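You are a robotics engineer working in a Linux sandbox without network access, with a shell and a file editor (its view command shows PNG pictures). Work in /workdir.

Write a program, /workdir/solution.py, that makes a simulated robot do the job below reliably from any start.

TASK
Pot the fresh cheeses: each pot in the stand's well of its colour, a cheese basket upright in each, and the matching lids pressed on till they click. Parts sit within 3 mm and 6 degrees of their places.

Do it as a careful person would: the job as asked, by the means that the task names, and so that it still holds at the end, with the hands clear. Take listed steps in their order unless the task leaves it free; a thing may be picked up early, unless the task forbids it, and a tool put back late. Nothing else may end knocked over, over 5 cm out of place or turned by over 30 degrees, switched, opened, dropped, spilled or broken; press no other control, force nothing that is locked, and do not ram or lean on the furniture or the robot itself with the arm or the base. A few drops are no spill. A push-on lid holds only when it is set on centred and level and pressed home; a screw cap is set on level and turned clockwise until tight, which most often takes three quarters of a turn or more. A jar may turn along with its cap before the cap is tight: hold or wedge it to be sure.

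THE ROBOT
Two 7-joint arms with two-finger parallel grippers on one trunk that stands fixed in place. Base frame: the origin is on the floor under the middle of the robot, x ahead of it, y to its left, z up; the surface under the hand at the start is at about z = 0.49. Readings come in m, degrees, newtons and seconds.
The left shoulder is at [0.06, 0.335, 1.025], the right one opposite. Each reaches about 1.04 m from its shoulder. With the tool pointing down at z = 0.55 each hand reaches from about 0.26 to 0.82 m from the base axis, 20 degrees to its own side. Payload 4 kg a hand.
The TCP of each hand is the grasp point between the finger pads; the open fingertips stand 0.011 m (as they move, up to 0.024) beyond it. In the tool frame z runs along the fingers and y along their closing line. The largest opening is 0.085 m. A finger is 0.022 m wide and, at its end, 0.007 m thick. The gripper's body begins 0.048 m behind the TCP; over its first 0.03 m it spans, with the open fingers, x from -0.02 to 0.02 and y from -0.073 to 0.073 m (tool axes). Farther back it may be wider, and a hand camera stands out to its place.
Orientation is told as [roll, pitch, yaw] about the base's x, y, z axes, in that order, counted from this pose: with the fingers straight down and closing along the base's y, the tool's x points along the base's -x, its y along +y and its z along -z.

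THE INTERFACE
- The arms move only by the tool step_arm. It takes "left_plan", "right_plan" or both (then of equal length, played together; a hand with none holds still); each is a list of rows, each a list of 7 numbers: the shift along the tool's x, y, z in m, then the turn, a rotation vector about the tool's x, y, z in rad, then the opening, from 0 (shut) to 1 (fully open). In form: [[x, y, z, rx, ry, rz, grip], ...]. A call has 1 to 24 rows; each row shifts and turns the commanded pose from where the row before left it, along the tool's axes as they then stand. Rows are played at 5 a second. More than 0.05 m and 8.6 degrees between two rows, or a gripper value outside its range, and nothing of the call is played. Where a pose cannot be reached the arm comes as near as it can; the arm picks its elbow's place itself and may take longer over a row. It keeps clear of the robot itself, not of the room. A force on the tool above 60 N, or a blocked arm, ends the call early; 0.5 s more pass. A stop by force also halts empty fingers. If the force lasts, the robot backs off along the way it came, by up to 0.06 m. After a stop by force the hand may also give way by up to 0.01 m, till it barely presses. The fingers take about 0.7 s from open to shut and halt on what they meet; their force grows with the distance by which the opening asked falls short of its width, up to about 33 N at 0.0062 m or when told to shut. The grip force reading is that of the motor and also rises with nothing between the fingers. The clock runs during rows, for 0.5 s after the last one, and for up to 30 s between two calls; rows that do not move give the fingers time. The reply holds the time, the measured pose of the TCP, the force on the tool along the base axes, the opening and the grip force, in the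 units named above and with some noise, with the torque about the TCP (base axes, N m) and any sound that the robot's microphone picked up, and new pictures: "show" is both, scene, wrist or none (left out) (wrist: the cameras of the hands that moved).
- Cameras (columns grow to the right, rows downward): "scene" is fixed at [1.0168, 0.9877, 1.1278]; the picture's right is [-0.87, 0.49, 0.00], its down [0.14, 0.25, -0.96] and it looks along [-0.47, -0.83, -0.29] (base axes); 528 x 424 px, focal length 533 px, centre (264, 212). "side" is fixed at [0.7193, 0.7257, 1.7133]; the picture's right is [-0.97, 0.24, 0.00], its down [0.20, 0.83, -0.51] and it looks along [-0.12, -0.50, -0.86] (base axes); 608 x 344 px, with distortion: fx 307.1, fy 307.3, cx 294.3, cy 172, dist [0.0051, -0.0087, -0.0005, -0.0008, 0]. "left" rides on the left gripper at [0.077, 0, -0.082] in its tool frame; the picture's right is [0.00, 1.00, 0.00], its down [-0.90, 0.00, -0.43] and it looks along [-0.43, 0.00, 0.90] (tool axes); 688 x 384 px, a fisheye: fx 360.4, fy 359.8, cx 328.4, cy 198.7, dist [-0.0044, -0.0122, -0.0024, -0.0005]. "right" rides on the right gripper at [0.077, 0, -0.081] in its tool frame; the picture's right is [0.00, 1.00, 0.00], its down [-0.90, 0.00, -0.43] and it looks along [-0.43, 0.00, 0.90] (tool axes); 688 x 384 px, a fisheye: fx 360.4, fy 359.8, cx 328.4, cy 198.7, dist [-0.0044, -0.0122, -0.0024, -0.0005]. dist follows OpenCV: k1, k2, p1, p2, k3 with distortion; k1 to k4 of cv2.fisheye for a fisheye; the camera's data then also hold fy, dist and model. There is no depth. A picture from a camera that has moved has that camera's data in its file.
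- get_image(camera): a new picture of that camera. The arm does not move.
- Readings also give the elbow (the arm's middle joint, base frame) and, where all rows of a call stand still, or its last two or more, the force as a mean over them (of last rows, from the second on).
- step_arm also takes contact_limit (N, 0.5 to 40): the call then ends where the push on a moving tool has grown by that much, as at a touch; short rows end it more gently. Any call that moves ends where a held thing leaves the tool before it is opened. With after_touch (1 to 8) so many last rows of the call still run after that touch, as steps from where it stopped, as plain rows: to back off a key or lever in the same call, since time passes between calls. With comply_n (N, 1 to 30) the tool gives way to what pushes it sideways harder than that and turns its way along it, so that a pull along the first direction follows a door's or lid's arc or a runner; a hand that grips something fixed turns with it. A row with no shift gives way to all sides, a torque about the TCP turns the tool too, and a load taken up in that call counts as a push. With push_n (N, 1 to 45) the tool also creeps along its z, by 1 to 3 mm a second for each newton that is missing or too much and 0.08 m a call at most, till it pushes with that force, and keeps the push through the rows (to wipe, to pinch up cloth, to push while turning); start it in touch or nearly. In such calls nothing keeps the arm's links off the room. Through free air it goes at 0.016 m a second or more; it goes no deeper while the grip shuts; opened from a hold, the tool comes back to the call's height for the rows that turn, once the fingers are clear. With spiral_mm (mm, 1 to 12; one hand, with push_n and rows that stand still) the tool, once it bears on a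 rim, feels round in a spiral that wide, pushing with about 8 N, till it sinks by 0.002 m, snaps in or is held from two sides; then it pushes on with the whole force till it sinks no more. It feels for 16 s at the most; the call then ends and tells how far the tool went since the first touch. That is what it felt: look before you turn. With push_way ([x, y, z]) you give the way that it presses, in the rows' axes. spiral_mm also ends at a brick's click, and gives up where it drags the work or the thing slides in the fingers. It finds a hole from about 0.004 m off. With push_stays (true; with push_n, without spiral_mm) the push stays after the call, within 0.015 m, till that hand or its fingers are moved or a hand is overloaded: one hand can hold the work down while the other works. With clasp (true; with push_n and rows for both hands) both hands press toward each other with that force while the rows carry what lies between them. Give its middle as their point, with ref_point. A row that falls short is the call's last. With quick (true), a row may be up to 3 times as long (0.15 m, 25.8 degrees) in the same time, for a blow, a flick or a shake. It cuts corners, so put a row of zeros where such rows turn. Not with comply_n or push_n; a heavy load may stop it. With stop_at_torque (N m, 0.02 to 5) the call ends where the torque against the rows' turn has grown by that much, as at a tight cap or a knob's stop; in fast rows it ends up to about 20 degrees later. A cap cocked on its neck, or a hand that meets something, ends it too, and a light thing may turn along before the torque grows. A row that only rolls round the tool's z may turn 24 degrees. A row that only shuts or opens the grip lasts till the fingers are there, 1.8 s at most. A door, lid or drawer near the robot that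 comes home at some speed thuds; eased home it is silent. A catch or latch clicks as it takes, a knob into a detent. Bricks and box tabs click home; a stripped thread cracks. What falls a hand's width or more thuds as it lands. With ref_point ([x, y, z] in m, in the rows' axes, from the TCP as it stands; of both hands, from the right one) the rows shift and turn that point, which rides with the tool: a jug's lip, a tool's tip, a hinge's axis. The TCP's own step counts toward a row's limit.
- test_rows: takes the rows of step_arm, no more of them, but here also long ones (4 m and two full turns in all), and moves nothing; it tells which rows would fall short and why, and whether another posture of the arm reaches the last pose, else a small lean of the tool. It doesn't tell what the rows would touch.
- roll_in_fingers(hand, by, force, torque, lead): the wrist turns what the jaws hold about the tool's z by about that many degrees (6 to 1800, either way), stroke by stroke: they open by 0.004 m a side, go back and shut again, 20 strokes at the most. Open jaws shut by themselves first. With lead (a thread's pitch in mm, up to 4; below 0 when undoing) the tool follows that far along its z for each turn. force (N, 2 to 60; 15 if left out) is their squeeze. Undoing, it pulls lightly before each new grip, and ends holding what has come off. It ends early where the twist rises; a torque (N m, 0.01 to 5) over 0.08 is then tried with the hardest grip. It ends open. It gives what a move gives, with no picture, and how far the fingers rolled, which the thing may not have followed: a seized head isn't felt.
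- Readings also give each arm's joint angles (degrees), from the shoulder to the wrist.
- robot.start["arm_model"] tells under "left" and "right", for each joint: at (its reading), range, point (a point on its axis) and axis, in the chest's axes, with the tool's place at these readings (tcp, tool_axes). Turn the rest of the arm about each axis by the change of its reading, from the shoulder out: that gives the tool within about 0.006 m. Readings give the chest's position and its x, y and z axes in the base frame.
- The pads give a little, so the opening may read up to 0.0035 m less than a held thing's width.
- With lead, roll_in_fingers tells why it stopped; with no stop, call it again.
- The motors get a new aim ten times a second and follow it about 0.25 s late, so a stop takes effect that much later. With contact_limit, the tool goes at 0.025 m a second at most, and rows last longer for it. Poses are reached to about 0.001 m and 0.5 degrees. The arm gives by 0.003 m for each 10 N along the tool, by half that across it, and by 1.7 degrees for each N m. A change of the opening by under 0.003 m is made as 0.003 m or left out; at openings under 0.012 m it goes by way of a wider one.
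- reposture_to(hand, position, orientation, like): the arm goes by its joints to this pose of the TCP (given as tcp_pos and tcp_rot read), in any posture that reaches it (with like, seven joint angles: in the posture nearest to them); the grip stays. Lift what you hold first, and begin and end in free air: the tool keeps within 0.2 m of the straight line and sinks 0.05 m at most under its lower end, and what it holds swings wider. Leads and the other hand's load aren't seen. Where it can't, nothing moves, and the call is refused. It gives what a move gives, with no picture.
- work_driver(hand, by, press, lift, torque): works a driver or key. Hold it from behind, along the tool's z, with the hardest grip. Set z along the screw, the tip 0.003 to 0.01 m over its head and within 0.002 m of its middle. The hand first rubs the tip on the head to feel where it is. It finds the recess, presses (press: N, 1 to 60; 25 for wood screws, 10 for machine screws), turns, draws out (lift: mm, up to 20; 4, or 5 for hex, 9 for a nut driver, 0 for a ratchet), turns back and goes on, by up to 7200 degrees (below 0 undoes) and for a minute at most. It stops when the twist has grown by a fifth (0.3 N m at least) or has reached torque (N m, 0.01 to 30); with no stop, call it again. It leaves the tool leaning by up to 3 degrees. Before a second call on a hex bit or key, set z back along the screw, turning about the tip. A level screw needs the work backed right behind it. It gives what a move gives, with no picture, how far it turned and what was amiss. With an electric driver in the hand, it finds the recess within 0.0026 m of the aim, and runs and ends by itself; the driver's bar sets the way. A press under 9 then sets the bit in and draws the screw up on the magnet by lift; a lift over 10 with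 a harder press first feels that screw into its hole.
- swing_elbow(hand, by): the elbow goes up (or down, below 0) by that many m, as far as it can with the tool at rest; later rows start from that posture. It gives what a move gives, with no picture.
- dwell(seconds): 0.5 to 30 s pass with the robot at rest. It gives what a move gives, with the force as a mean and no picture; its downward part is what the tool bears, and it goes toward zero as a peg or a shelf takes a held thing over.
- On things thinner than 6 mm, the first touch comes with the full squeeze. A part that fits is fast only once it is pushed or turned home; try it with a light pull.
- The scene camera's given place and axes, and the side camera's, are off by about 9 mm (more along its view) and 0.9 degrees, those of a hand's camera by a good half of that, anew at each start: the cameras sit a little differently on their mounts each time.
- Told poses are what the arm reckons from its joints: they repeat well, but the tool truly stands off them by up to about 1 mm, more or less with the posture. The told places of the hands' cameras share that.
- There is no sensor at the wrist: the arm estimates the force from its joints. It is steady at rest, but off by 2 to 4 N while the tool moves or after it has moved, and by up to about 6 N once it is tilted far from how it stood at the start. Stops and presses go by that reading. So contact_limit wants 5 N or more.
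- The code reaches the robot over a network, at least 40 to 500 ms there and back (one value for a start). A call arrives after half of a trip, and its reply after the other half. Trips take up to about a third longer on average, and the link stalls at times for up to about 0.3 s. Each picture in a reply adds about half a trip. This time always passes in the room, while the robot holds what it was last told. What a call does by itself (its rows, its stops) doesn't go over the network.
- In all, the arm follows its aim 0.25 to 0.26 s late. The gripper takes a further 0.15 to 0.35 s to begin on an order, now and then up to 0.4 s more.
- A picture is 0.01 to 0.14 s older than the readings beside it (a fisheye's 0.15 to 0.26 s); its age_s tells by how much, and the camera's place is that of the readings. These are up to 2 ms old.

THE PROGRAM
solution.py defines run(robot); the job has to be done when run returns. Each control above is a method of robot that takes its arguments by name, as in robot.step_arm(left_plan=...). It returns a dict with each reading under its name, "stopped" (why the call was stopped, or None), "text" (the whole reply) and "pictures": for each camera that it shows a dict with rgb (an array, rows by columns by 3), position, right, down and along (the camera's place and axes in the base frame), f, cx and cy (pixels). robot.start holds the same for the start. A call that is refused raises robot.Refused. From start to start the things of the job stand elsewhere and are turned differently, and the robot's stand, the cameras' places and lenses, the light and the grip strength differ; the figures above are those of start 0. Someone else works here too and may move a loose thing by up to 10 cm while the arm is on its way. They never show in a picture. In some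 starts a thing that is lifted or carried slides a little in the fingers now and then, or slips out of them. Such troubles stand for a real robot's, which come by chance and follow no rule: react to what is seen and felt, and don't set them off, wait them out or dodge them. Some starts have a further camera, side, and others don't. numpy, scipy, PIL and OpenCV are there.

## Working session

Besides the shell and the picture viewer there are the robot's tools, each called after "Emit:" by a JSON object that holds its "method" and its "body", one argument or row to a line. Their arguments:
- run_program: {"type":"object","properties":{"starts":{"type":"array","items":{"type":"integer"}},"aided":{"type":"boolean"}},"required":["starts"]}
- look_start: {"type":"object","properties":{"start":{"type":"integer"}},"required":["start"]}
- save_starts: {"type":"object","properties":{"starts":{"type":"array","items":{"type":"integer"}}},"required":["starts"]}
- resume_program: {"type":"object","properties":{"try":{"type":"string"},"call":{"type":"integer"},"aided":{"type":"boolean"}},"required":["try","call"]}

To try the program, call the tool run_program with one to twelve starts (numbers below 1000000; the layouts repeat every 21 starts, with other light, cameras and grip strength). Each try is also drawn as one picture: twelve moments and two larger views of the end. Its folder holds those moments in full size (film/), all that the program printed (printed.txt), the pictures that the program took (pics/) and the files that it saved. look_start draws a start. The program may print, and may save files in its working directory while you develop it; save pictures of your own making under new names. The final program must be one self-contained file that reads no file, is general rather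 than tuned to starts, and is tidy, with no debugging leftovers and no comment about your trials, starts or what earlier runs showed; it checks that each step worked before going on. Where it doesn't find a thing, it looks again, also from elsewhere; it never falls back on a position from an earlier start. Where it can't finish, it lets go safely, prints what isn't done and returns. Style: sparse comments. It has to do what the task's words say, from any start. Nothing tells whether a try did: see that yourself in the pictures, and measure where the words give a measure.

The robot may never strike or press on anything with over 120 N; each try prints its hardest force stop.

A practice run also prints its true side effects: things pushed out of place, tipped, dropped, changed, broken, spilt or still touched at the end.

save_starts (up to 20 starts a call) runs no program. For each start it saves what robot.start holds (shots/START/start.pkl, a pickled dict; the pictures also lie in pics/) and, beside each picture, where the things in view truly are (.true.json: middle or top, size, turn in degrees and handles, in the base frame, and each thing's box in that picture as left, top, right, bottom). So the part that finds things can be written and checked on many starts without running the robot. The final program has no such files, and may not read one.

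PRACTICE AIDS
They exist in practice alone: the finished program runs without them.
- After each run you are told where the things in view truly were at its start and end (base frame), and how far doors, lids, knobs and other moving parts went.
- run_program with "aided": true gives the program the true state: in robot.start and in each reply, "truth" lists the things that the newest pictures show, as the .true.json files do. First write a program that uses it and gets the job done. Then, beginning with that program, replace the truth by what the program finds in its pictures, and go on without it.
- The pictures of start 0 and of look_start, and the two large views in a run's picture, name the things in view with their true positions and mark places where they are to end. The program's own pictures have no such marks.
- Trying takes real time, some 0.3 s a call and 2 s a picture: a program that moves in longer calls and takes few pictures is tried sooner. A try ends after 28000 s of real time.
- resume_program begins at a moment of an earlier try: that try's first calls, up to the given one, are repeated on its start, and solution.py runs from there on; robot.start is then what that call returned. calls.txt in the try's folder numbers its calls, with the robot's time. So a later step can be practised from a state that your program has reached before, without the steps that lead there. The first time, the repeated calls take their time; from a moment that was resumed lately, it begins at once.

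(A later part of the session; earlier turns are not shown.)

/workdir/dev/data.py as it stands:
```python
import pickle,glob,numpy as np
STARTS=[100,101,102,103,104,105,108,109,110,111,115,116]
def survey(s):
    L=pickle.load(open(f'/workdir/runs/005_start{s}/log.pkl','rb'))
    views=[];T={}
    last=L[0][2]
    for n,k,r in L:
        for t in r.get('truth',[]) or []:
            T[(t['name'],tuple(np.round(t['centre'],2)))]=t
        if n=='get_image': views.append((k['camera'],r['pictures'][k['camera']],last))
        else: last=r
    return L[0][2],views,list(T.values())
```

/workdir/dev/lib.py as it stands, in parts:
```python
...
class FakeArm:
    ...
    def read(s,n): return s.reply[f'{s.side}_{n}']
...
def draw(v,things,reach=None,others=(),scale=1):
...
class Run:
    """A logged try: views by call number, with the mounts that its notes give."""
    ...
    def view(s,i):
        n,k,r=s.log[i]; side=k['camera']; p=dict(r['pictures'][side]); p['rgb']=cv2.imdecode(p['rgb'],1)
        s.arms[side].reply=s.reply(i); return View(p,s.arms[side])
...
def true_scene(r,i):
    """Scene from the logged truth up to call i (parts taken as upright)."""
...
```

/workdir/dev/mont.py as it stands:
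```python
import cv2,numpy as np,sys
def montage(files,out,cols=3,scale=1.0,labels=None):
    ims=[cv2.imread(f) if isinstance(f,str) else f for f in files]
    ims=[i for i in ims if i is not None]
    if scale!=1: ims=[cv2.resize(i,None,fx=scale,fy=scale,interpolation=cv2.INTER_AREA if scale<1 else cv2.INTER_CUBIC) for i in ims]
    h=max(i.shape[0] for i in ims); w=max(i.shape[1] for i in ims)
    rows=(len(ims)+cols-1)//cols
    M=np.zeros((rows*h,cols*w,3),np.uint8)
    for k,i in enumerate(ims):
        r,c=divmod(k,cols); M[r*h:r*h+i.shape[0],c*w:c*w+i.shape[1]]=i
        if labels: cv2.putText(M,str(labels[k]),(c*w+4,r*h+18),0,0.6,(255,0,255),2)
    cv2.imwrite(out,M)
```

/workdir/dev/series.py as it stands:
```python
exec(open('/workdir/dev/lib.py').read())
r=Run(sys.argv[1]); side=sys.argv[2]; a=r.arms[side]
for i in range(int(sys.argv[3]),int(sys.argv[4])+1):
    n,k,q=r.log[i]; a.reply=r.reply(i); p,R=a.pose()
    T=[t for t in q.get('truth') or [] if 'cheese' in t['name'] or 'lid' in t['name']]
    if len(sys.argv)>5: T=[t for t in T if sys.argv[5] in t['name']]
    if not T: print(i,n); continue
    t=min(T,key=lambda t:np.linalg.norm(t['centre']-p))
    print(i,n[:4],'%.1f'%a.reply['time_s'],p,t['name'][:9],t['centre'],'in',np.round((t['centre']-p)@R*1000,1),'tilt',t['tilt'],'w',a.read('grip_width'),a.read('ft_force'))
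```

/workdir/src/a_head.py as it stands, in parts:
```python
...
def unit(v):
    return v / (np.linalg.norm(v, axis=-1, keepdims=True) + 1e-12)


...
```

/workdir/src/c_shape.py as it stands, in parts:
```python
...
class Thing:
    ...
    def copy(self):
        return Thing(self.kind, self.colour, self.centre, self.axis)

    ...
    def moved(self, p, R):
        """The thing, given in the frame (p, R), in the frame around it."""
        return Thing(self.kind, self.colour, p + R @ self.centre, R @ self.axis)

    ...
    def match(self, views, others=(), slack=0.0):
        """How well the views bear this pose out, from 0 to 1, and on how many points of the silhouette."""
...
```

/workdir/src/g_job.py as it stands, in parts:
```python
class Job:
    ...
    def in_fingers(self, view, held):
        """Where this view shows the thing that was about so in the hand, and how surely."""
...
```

View /workdir/runs/008_start216/film.png

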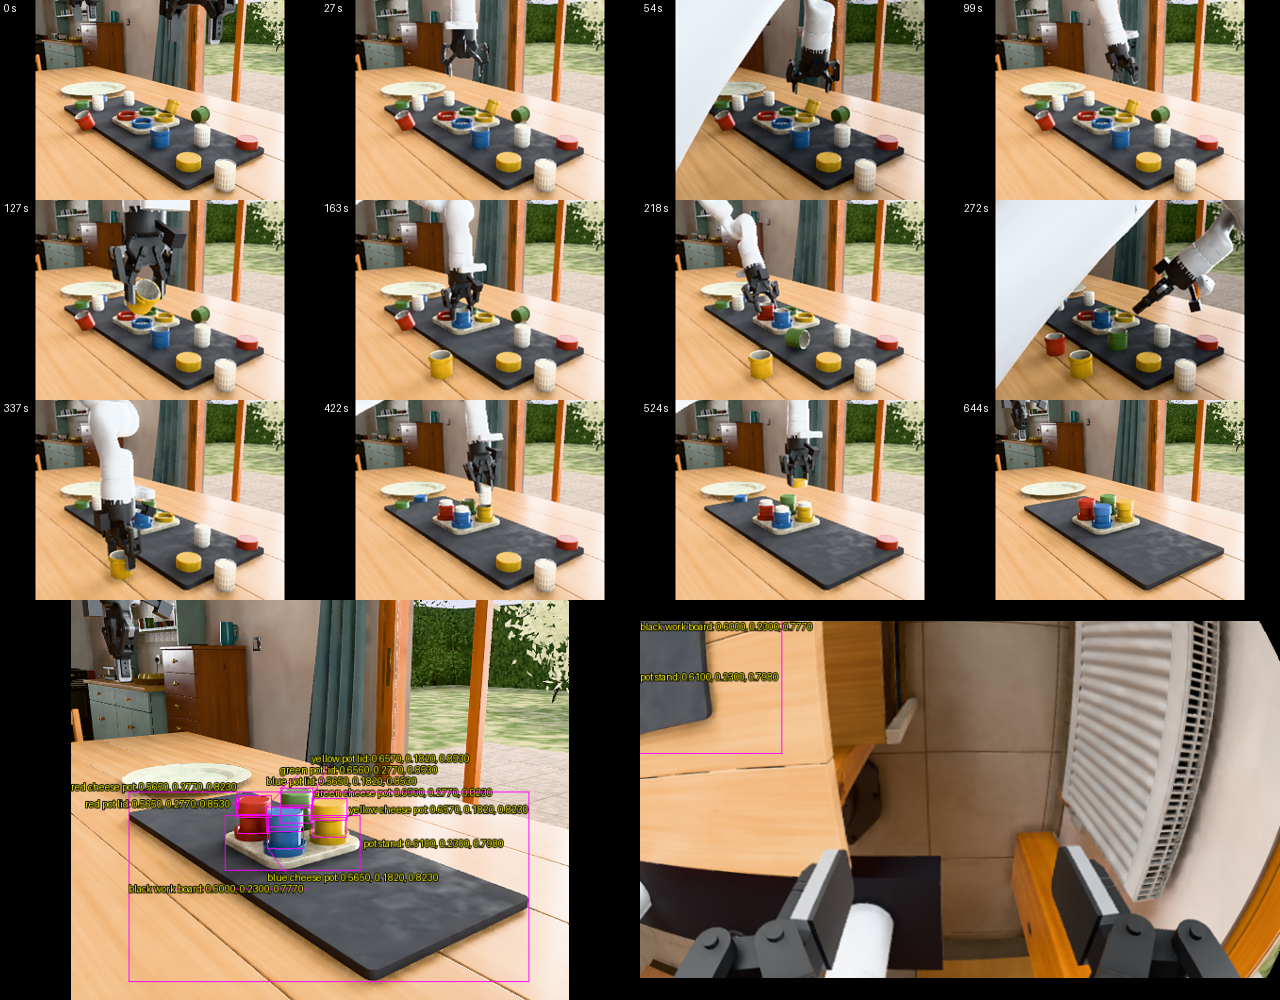

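```bash
cd /workdir && for a in 211:162 211:178 232:43; do s=${a%:*}; i=${a#*:}; grep "^\[$i .*TROUBLE" runs/008_start$s/notes.txt | cut -c1-200; done; python3 dev/series.py 008_start211 left 160 164 basket | cut -c1-140; python3 dev/series.py 008_start211 left 177 180 basket | cut -c1-140;  python3 dev/series.py 008_start232 left 42 45 blue\ ch | cut -c1-140; cat > dev/t8.py <<'E'
exec(open('/workdir/dev/lib.py').read())
def nums(x): return np.array(list(map(float,x.split())))
def case(r,i):
    """expected and seen poses of the load at call i"""
    L=[l for l in r.notes.split('\n') if re.match(r'\[\d+ \d+\] (around|load)',l) and int(l[1:].split()[0])<=i]
    ar=[l for l in L if 'around' in l][-1]; name=re.search(r'around ([a-z ]+) \[',ar)[1].split()
    a=[nums(x) for x in re.findall(r'\[(.*?)\]',ar)[1:]]; kind,col=name[-1],(name[0] if len(name)>1 else 'white')
    return Thing(kind,col,(a[0]+a[2]),unit(a[1]+a[3])),int(ar[1:].split()[0])
if __name__=='__main__':
  ims=[]
  for a in sys.argv[1:]:
    name,i=a.split(':'); r=Run(name); i=int(i); ref,i0=case(r,i); j=Job.__new__(Job); j.scene=true_scene(r,i)
    v=r.view(i); exp=Thing(ref.kind,ref.colour,ref.centre*[1,0,1],ref.axis); seen,sc=j.in_fingers(v,exp); O=j.scene.wells+j.scene.seated
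    e=exp.moved(*v.tool); e2=e.copy(); print(a,seen.centre-exp.centre,seen.axis-exp.axis,round(sc,2),'expected',np.round(e.match([v],O),2))
    for t in (e,seen.moved(*v.tool)): ims.append(draw(v,[t],0.002,O,2)[280:768,420:900])
  montage(ims[::2]+ims[1::2],'v/a.png',len(ims)//2)
E
python3 dev/t8.py 008_start216:109 008_start229:50 008_start238:137
```

```text
[162 291] TROUBLE the left arm was stopped: stopped in row 5 (left hand): the held thing left the tool; the commanded pose is now the measured one
[178 319] TROUBLE the left arm was stopped: stopped in row 5 (left hand): the held thing left the tool; the commanded pose is now the measured one
[43 100] TROUBLE the left arm was stopped: stopped in row 5 (left hand): the held thing left the tool; the commanded pose is now the measured one
160 get_ 287.1 [ 0.707 -0.141  0.843] cheese ba [0.711, -0.147, 0.813] in [-8.5 -1.  29.4] tilt 0 w 0.064 [-0.9, 1.7, 0.5]
161 step 289.2 [ 0.706 -0.141  0.843] cheese ba [0.71, -0.148, 0.813] in [-8.3  0.3 30. ] tilt 0 w 0.0432 [-1.0, 1.8, 1.3]
162 step 291.0 [ 0.692 -0.114  0.953] cheese ba [0.697, -0.125, 0.813] in [-60.2   1.  127. ] tilt 0 w 0.03 [-0.8, 0.7, 1.0]
163 step 292.4 [ 0.692 -0.114  0.953] cheese ba [0.697, -0.125, 0.813] in [-60.1   0.7 127.1] tilt 0 w 0.046 [-0.9, 0.7, 0.8]
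164 step 293.7 [ 0.679 -0.092  0.997] cheese ba [0.697, -0.125, 0.813] in [-60.4   0.5 177.4] tilt 0 w 0.046 [-0.2, -0.1, 0.2]
177 step 317.1 [ 0.692 -0.123  0.844] cheese ba [0.698, -0.125, 0.813] in [-4.5 -0.2 31.4] tilt 0 w 0.0436 [-1.2, 0.5, 0.9]
178 step 318.9 [ 0.673 -0.118  0.956] cheese ba [0.686, -0.059, 0.806] in [-52.9 -61.7 139.7] tilt 90 w 0.03 [-0.2, 1.8, 1.1]
179 step 320.3 [ 0.673 -0.118  0.956] cheese ba [0.686, -0.059, 0.806] in [-52.9 -61.6 139.8] tilt 90 w 0.046 [0.1, 3.0, 1.3]
180 step 321.7 [ 0.656 -0.114  1.003] cheese ba [0.686, -0.059, 0.806] in [-52.7 -61.8 189.9] tilt 90 w 0.046 [-0.4, 0.7, -1.3]
42 step 99.0 [0.545 0.025 0.828] blue chee [0.545, 0.025, 0.809] in [-0.1  0.  18.9] tilt 0 w 0.0576 [-0.4, -0.8, 0.1]
43 step 100.5 [0.545 0.026 0.938] blue chee [0.556, 0.042, 0.811] in [  1.4 -20.5 127.1] tilt 5 w 0.0445 [0.1, -0.2, -1.1]
44 step 101.8 [0.545 0.026 0.938] blue chee [0.552, 0.038, 0.809] in [ -0.2 -15.  129. ] tilt 0 w 0.0605 [-0.1, -0.1, -1.1]
45 step 103.0 [0.546 0.026 0.988] blue chee [0.552, 0.038, 0.809] in [ -0.3 -15.1 179.1] tilt 0 w 0.0605 [1.4, 0.5, -1.0]
008_start216:109 [0.009 0.001 0.007] [-0.265  0.007  0.231] 0.72 expected [0. 0.]
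008_start229:50 [ 0. -0.  0.] [ 0.197 -0.001  0.021] 0.35 expected [0. 0.]
008_start238:137 [-0.001 -0.     0.01 ] [-0.136 -0.001 -0.184] 0.79 expected [ 0.45 81.  ]
```

View /workdir/v/a.png

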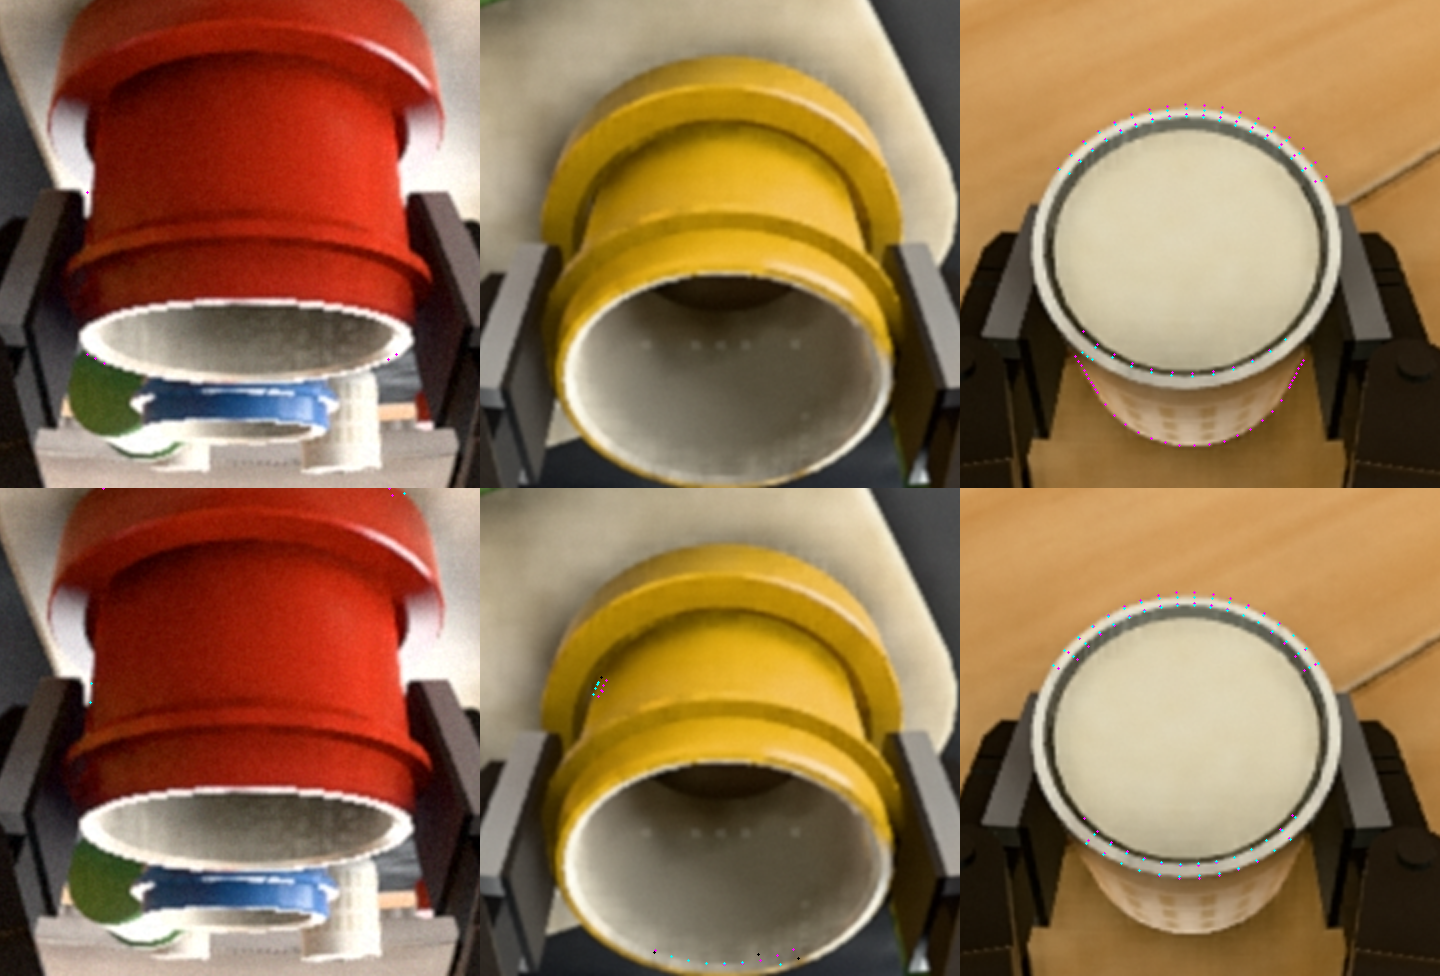

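```bash
cd /workdir; wc -l src/*.py; cat src/g_job.py
```

```text
   68 src/a_head.py
   76 src/b_view.py
  199 src/c_shape.py
  288 src/d_scene.py
  168 src/e_arm.py
  146 src/f_plan.py
  328 src/g_job.py
 1273 total


class Job:
    def __init__(self, robot):
        self.arms = self.left, self.right = Arm(robot, "left"), Arm(robot, "right")
        self.scene = self.planner = self.upset = self.busy = self.bias = None
        self.clicked, self.tries = set(), collections.Counter()

    def use(self, arm):
        (self.right if arm is self.left else self.left).park()
        if arm.wound():
            arm.park()
        return arm

    def find_stand(self):
        """Scan from the height at which the hands start till the stand's wells show."""
        for arm, x, y in ((self.left, 0.6, 0.18), (self.left, 0.55, 0.3), (self.left, 0.7, 0.1), (self.left, 0.6, 0.5),
                          (self.right, 0.6, -0.05), (self.right, 0.6, -0.25)):
            views = self.use(arm).observe(np.array([x, y, arm.floor - 0.2]), 0.33)
            wells = find_wells(views, arm.floor - np.arange(0.08, 0.42, 0.01))
            if wells:
                return arm, wells
        raise Trouble("the stand is nowhere to be seen")

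    def survey(self):
        """Measure the stand, both camera mounts and all the parts together."""
        first, wells = self.find_stand()
        scene = self.scene = Scene(wells)
        self.planner = Planner(scene, self.arms)
        views = []
        for arm in sorted(self.arms, key=lambda arm: arm is not first):
            self.use(arm).floor = scene.board + 0.125
            target = scene.stand_frame()[0] + [0, 0 if arm is first else 0.13 * arm.outward, 0.02]
            own = [view for distance, facing, slant in ((0.29, 180, 33), (0.23, 120, 0), (0.28, 50, 30))
                   for view in arm.observe(target, distance, facing * arm.outward, slant)]
            if arm is first:
                fit([[well] for well in wells], own, COARSE + FINE, LEVEL, arms=[arm])
                scene.square_up()
            fit([wells], own, FINE if arm is first else COARSE + FINE, LEVEL * (arm is first), arms=[arm])
            views += own + self.sweep(arm)
        scene.detect(views)
        fit([wells] + [[thing] for thing in scene.loose], views, FINE, LEVEL, scene.everything(), self.arms)
        for thing in scene.loose:
            scene.settle(thing, views)
        scene.chart(views)
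        for arm in self.arms:
            arm.floor = scene.board + 0.11
        note('calibrated', [arm.mount for arm in self.arms], scene.board, len(views), [str(t) for t in scene.loose if not t.settled])

    def sweep(self, arm, spread=1.0):
        """Pictures from above of the arm's half of the work top."""
        middle = self.scene.stand_frame()[0]
        corners = np.array([(0.13, 0.12, 0), (0.13, 0.36, 0), (-0.11, 0.36, 0), (-0.11, 0.12, 0)]) * [1, arm.outward, 1]
        self.use(arm)
        return [view for corner in corners for view in arm.observe(middle + spread * corner, 0.36)]

    def inspect(self, arm, place):
        """Look over a place from three sides and bring the scene up to date."""
        place = np.array([*place[:2], self.scene.board + 0.02])
        views = [view for facing, slant in ((180, 25), (140, 0), (90, 25))
                 for view in arm.observe(place, 0.3, facing * arm.outward, slant)]
        for view in views if arm.held else ():
            view.hide(arm.held.moved(*view.tool))
        self.scene.update(views)

    def in_fingers(self, view, held):
        """Where this view shows the thing that was about so in the hand, and how surely."""
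        (p, R), others = view.tool, self.scene.wells + self.scene.seated
        rocks = held.kind == "pot"
        freedom = np.kron(np.eye(2), R) @ np.diag([0.01, 0.001 + 0.003 * rocks, 0.01, 0.02 + 0.15 * rocks, 0.2, 0])
        starts = [(0, 0, FINE[2:]), (0, 0, FINE)] + [(drop, tilt, COARSE[2:]) for drop in (0, 0.006, 0.012) for tilt in (0, 0.2, -0.2)]
        options = []
        for drop, tilt, reaches in starts:
            thing = Thing(held.kind, held.colour, held.centre, turn([0, tilt, 0]) @ held.axis).moved(p - drop * UP, R)
            fit([[thing]], [view], reaches, freedom, others)
            seen, score = thing.seen_from(p, R), thing.match([view], others)[0]
            options.append((score - 0.1 * ramp(seen.apart(held), 0.0015, 0.0035), seen, score))
        return max(options, key=lambda option: option[0])[1:]

    def approach(self, arm, thing, p, R):
        """Bring the open fingers round the thing, watching it on the way; gives its pose in the tool frame."""
        scene, held = self.scene, thing.seen_from(p, R)
        self.use(arm).width = WIDTH[thing.kind] + 0.02
        arm.travel(self.planner.standoff(arm, p, R), R)
        for stops in ((0.075, 0.045), ()):
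            view = arm.look()
            if not scene.confirm(thing, view):
                raise Trouble(f"the {thing} is not where it was")
            if scene.surprises(view, thing.centre):
                raise Trouble(f"something new lies next to the {thing}")
            R = turn(swing(R @ held.axis, thing.axis)) @ R
            p = thing.centre - R @ held.centre
            if stops:
                arm.move([(p - back * R[:, 2], R) for back in stops])
        if not arm.feel([(p - 0.037 * R[:, 2], R), (p, R)]):
            raise Trouble(f"the hand met something on its way to the {thing}")
        return thing.seen_from(*arm.pose())

    def pick(self, arm, thing, p, R):
        held, width = self.approach(arm, thing, p, R), WIDTH[thing.kind]
        seen, score = self.in_fingers(arm.look(), held)
        note('around', thing, held.centre, held.axis, seen.centre - held.centre, seen.axis - held.axis, score)
        if score < 0.35 or np.linalg.norm(seen.centre - held.centre) > 0.007:
            raise Trouble(f"the {thing} is not between the fingers")
        arm.grip(width - 0.014)
        if abs(arm.read("grip_width") - width) > 0.004:
            raise Trouble(f"the fingers did not close on the {thing}")
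        self.scene.loose.remove(thing)
        if not (thing.settled and seen.apart(held) < 0.004):
            held = seen
        # Later pictures are read against this one, which cancels the camera's own error.
        self.bias = seen.centre - held.centre, seen.axis - held.axis
        arm.held = Thing(held.kind, held.colour, held.centre * [1, 0, 1], unit(held.axis * [1, 0, 1]))
        p, R = arm.aim
        arm.move([(p + 0.015 * UP, R), (arm.lifted(p - 0.06 * R[:, 2], R, arm.held), R)])

    def load_shifted(self, arm, view):
        """See how the thing sits in the fingers now; tells whether it has slid. It is then hidden in the view."""
        held, (shift, tilt) = arm.held, self.bias
        if not arm.holding():
            raise Trouble(f"the {held} slipped out of the fingers")
        expected = Thing(held.kind, held.colour, held.centre + shift, unit(held.axis + tilt))
        seen, score = self.in_fingers(view, expected)
        note('load', held, seen.centre - expected.centre, seen.axis - expected.axis, score, arm.read("grip_width"), held.centre, held.axis)
        view.hide(seen.moved(*view.tool))
        if seen.apart(expected) < 0.0022 or score < 0.3:
            return False
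        arm.held = Thing(held.kind, held.colour, seen.centre - shift, unit(seen.axis - tilt))
        return True

    def put(self, arm):
        """Set the held thing down: in its place if the arm can, else in between."""
        scene, planner = self.scene, self.planner
        for attempt in range(6):
            place = (planner.place if attempt < 4 else planner.aside)(arm, arm.held, planner.relays(None))
            if place.goal is None:
                break
            note('put', place.goal, place.goal.centre, place.goal.axis, place.cost, place.well)
            self.busy = arm, place.goal.centre
            arm.travel(planner.hover(arm, place.p, place.R, arm.held), place.R)
            view = arm.look()
            self.load_shifted(arm, view)
            if not scene.follow_stand([view]) if place.well else scene.surprises(view, place.goal.centre):
                self.inspect(arm, place.goal.centre)
            elif goal := self.lower(arm, place):
                return self.let_go(arm, goal, place.well)
            planner.failed.append((arm.side, place.p, place.R))
        raise Trouble(f"the {arm.held} could not be set down")

    def lower(self, arm, place):
        """Bring the held thing down the last way by feel; gives where it then is, or None if it does not get there."""
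        touches = 0
        for _ in range(6):
            place = self.planner.adjust(arm, place)
            if place.goal is None or touches == 2:
                return None
            p, R, entry = place.p, place.R, ENTRY[arm.held.kind] - last_bit(arm.held) if place.well else 0.004
            above, middle = p + (entry + 0.009) * UP, p + R @ arm.held.centre
            arm.move([(np.array([*p[:2], max(arm.aim[0][2], above[2])]), R), (above, R)])
            view = arm.look()
            if self.load_shifted(arm, view):
                continue
            if place.well:
                score, count = self.scene.stand_match(self.scene.wells + self.scene.seated, [view])
                note('near', score, count)
                if count > 40 and score < 0.2:
                    return None
            error = (middle - arm.held.moved(*arm.pose()).centre) * [1, 1, 0]
            arm.aim, arm.heard = arm.pose(), ""
            arm.feel([(above * UP + (arm.aim[0] + error) * [1, 1, 0] - 0.003 * UP, arm.aim[1]),
                      (p * UP + (arm.aim[0] + error) * [1, 1, 0] - 0.0015 * UP, arm.aim[1])])
            short = arm.pose()[0][2] - p[2]
            note('lowered', error, short, arm.read("ft_force"), bool(arm.reply["stopped"]), arm.heard)
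            if not self.load_shifted(arm, arm.look()) and short < 0.0035:
                return place.goal
            touches += 1
            arm.move([(arm.aim[0] + (entry + 0.009) * UP, R)])
        return None

    def let_go(self, arm, goal, well):
        scene, (p, R) = self.scene, arm.aim
        arm.grip(WIDTH[goal.kind] + 0.016)
        arm.held, goal.settled = None, True
        (scene.seated if well else scene.loose).append(goal)
        if well and "snap" in arm.heard:
            self.clicked.add(goal)
        arm.move([(p - 0.04 * R[:, 2], R), (self.planner.standoff(arm, p, R), R)])
        view = arm.look()
        if not well:
            if not scene.confirm(goal, view):
                raise Trouble(f"the {goal} did not stay where it was put")
        elif not (scene.follow_stand([view]) and scene.sits_right(goal, [view])):
            raise Trouble(f"the {goal} does not sit right")

    def press(self, lid):
        """Push on the lid's middle with the shut fingertips, harder each time, till it clicks."""
        options, top = [], lid.point(lid.shape.height)
        for arm, lean in itertools.product(self.arms, (0, 0.15, 0.3, 0.45)):
            R = turn(swing(-UP, unit(lean * unit((top - arm.shoulder) * [1, 1, 0]) - UP))) @ TWISTS @ DOWN
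            p = top - fingertip(0) * R[:, :, 2] + 0.011 * lean * UP
            costs = arm.strain(p, R) + arm.strain(self.planner.standoff(arm, p, R), R) + 6 * lean + 0.3 * (R @ GAZE)[:, 0]
            costs += 0.1 * np.linalg.norm(rotvec(R @ arm.aim[1].T), axis=1) + np.linalg.norm(arm.aim[0] - top)
            options.append((costs.min(), arm, p[costs.argmin()], R[costs.argmin()]))
        cost, arm, p, R = min(options, key=lambda option: option[0])
        if cost == np.inf:
            raise Trouble(f"the {lid} is out of reach")
        self.busy, before = (arm, top), lid.centre
        self.use(arm).travel(self.planner.standoff(arm, p, R), R)
        view = arm.look()
        if not (self.scene.follow_stand([view]) and self.scene.sits_right(lid, [view])):
            raise Trouble(f"the {lid} is not where it was")
        p = p + lid.centre - before
        arm.width, arm.heard = 0.0, ""
        arm.move([(p + 0.04 * UP, R)])
        arm.grip(0.0)
        arm.move([(p + 0.01 * UP, R)])
        arm.feel([(p - 0.002 * UP, R)])
        for force in (20, 32, 45):
            if "snap" not in arm.heard:
                arm.play(np.zeros((8, 6)), push_n=force, push_way=list(map(float, -UP @ R)))
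                note('press', lid, force, arm.pose()[0] - p, arm.read("ft_force"), arm.heard, arm.reply["stopped"])
        if "snap" in arm.heard:
            self.clicked.add(lid)
        arm.aim = arm.pose()
        arm.move([(p + 0.05 * UP, R)])
        if lid not in self.clicked:
            raise Trouble(f"the {lid} did not click")

    def ditch(self, arm):
        """Set down what the hand holds, on a free spot if it can get to one."""
        place = self.planner.aside(arm, arm.held, self.planner.relays(None))
        if place.goal is not None:
            with contextlib.suppress(Trouble):
                arm.travel(self.planner.hover(arm, place.p, place.R, arm.held), place.R)
                arm.move([(place.p + 0.04 * UP, place.R)])
        p, R = arm.pose()
        if arm.holding():
            arm.feel([(p - (arm.held.moved(p, R).hull()[:, 2].min() - self.scene.table + 0.01) * UP, R)])
        self.busy = arm, p

    def recover(self):
        """Free the hand, rise clear and look over the place where things went wrong."""
        arm, self.upset = self.busy[0], False
        arm.aim = arm.pose()
        if arm.holding():
            self.ditch(arm)
        arm.held, arm.aim = None, arm.pose()
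        p, R = arm.aim
        arm.grip(arm.read("grip_width") + 0.016)
        arm.follow([(arm.lifted(p - 0.05 * R[:, 2], R), R)])
        arm.aim, arm.width = arm.pose(), OPENING
        self.inspect(self.use(arm), p)
        if np.linalg.norm((self.busy[1] - p)[:2]) > 0.12:
            self.inspect(arm, self.busy[1])

    def allowed(self, key, limit):
        self.tries[key] += 1
        return self.tries[key] <= limit

    def advance(self, kind):
        """Take the next step with things of this kind; tells whether there was one."""
        scene, planner = self.scene, self.planner
        for lid in scene.seated:
            if lid.kind == "lid" and lid not in self.clicked:
                if self.allowed(lid, 2):
                    self.press(lid)
                    return True
                if self.allowed(("reseat", lid.colour), 2):
                    scene.seated.remove(lid)
                    scene.loose.append(lid)
                    return True
        things = [thing for thing in scene.loose if thing.kind == kind and scene.ready(kind, thing.colour)]
        for thing in sorted(things, key=lambda thing: np.linalg.norm(thing.centre - scene.stand_frame()[0])):
            plan = planner.pick(thing)
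            if plan and self.allowed(str(thing), 30 if kind == "basket" else 10):
                arm, p, R = plan
                self.busy = arm, thing.centre
                planner.failed.append((arm.side, p, R))
                self.pick(arm, thing, p, R)
                planner.failed.pop()
                self.put(arm)
                return True
        if scene.ready(kind) and self.allowed(("search", kind), 3):
            spread = 0.7 + 0.25 * self.tries["search", kind]
            scene.update([view for arm in self.arms for view in self.sweep(arm, spread)])
            return True
        return False

    def stage(self, kind):
        """Bring every thing of this kind to its place."""
        for _ in range(60):
            try:
                if self.upset:
                    self.recover()
                if not self.advance(kind):
                    return
            except Trouble as trouble:
                note('TROUBLE', trouble)
                self.upset = True

    def undone(self):
        scene = self.scene
        left = [f"no {kind} at the {well.colour} well" for well in scene.wells for kind in KINDS[len(scene.stack(well)):]]
        return left + [f"the {part} has not clicked" for part in scene.seated if part.kind == "lid" and part not in self.clicked]

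    def work(self):
        self.survey()
        for _ in range(3):
            for kind in KINDS:
                self.stage(kind)
            self.inspect(self.use(self.left), self.scene.stand_frame()[0])
            if not self.undone():
                break
        return self.undone()


def run(robot):
    job = Job(robot)
    try:
        undone = job.work()
    except (Trouble, robot.Refused) as trouble:
        undone = [str(trouble), *(job.undone() if job.scene else ["nothing is potted"])]
    with contextlib.suppress(Trouble, robot.Refused):
        if any(arm.held for arm in job.arms):
            job.recover()
        for arm in job.arms:
            arm.park()
    print("Not done: " + "; ".join(undone) if undone else "All four cheeses are potted.")
```

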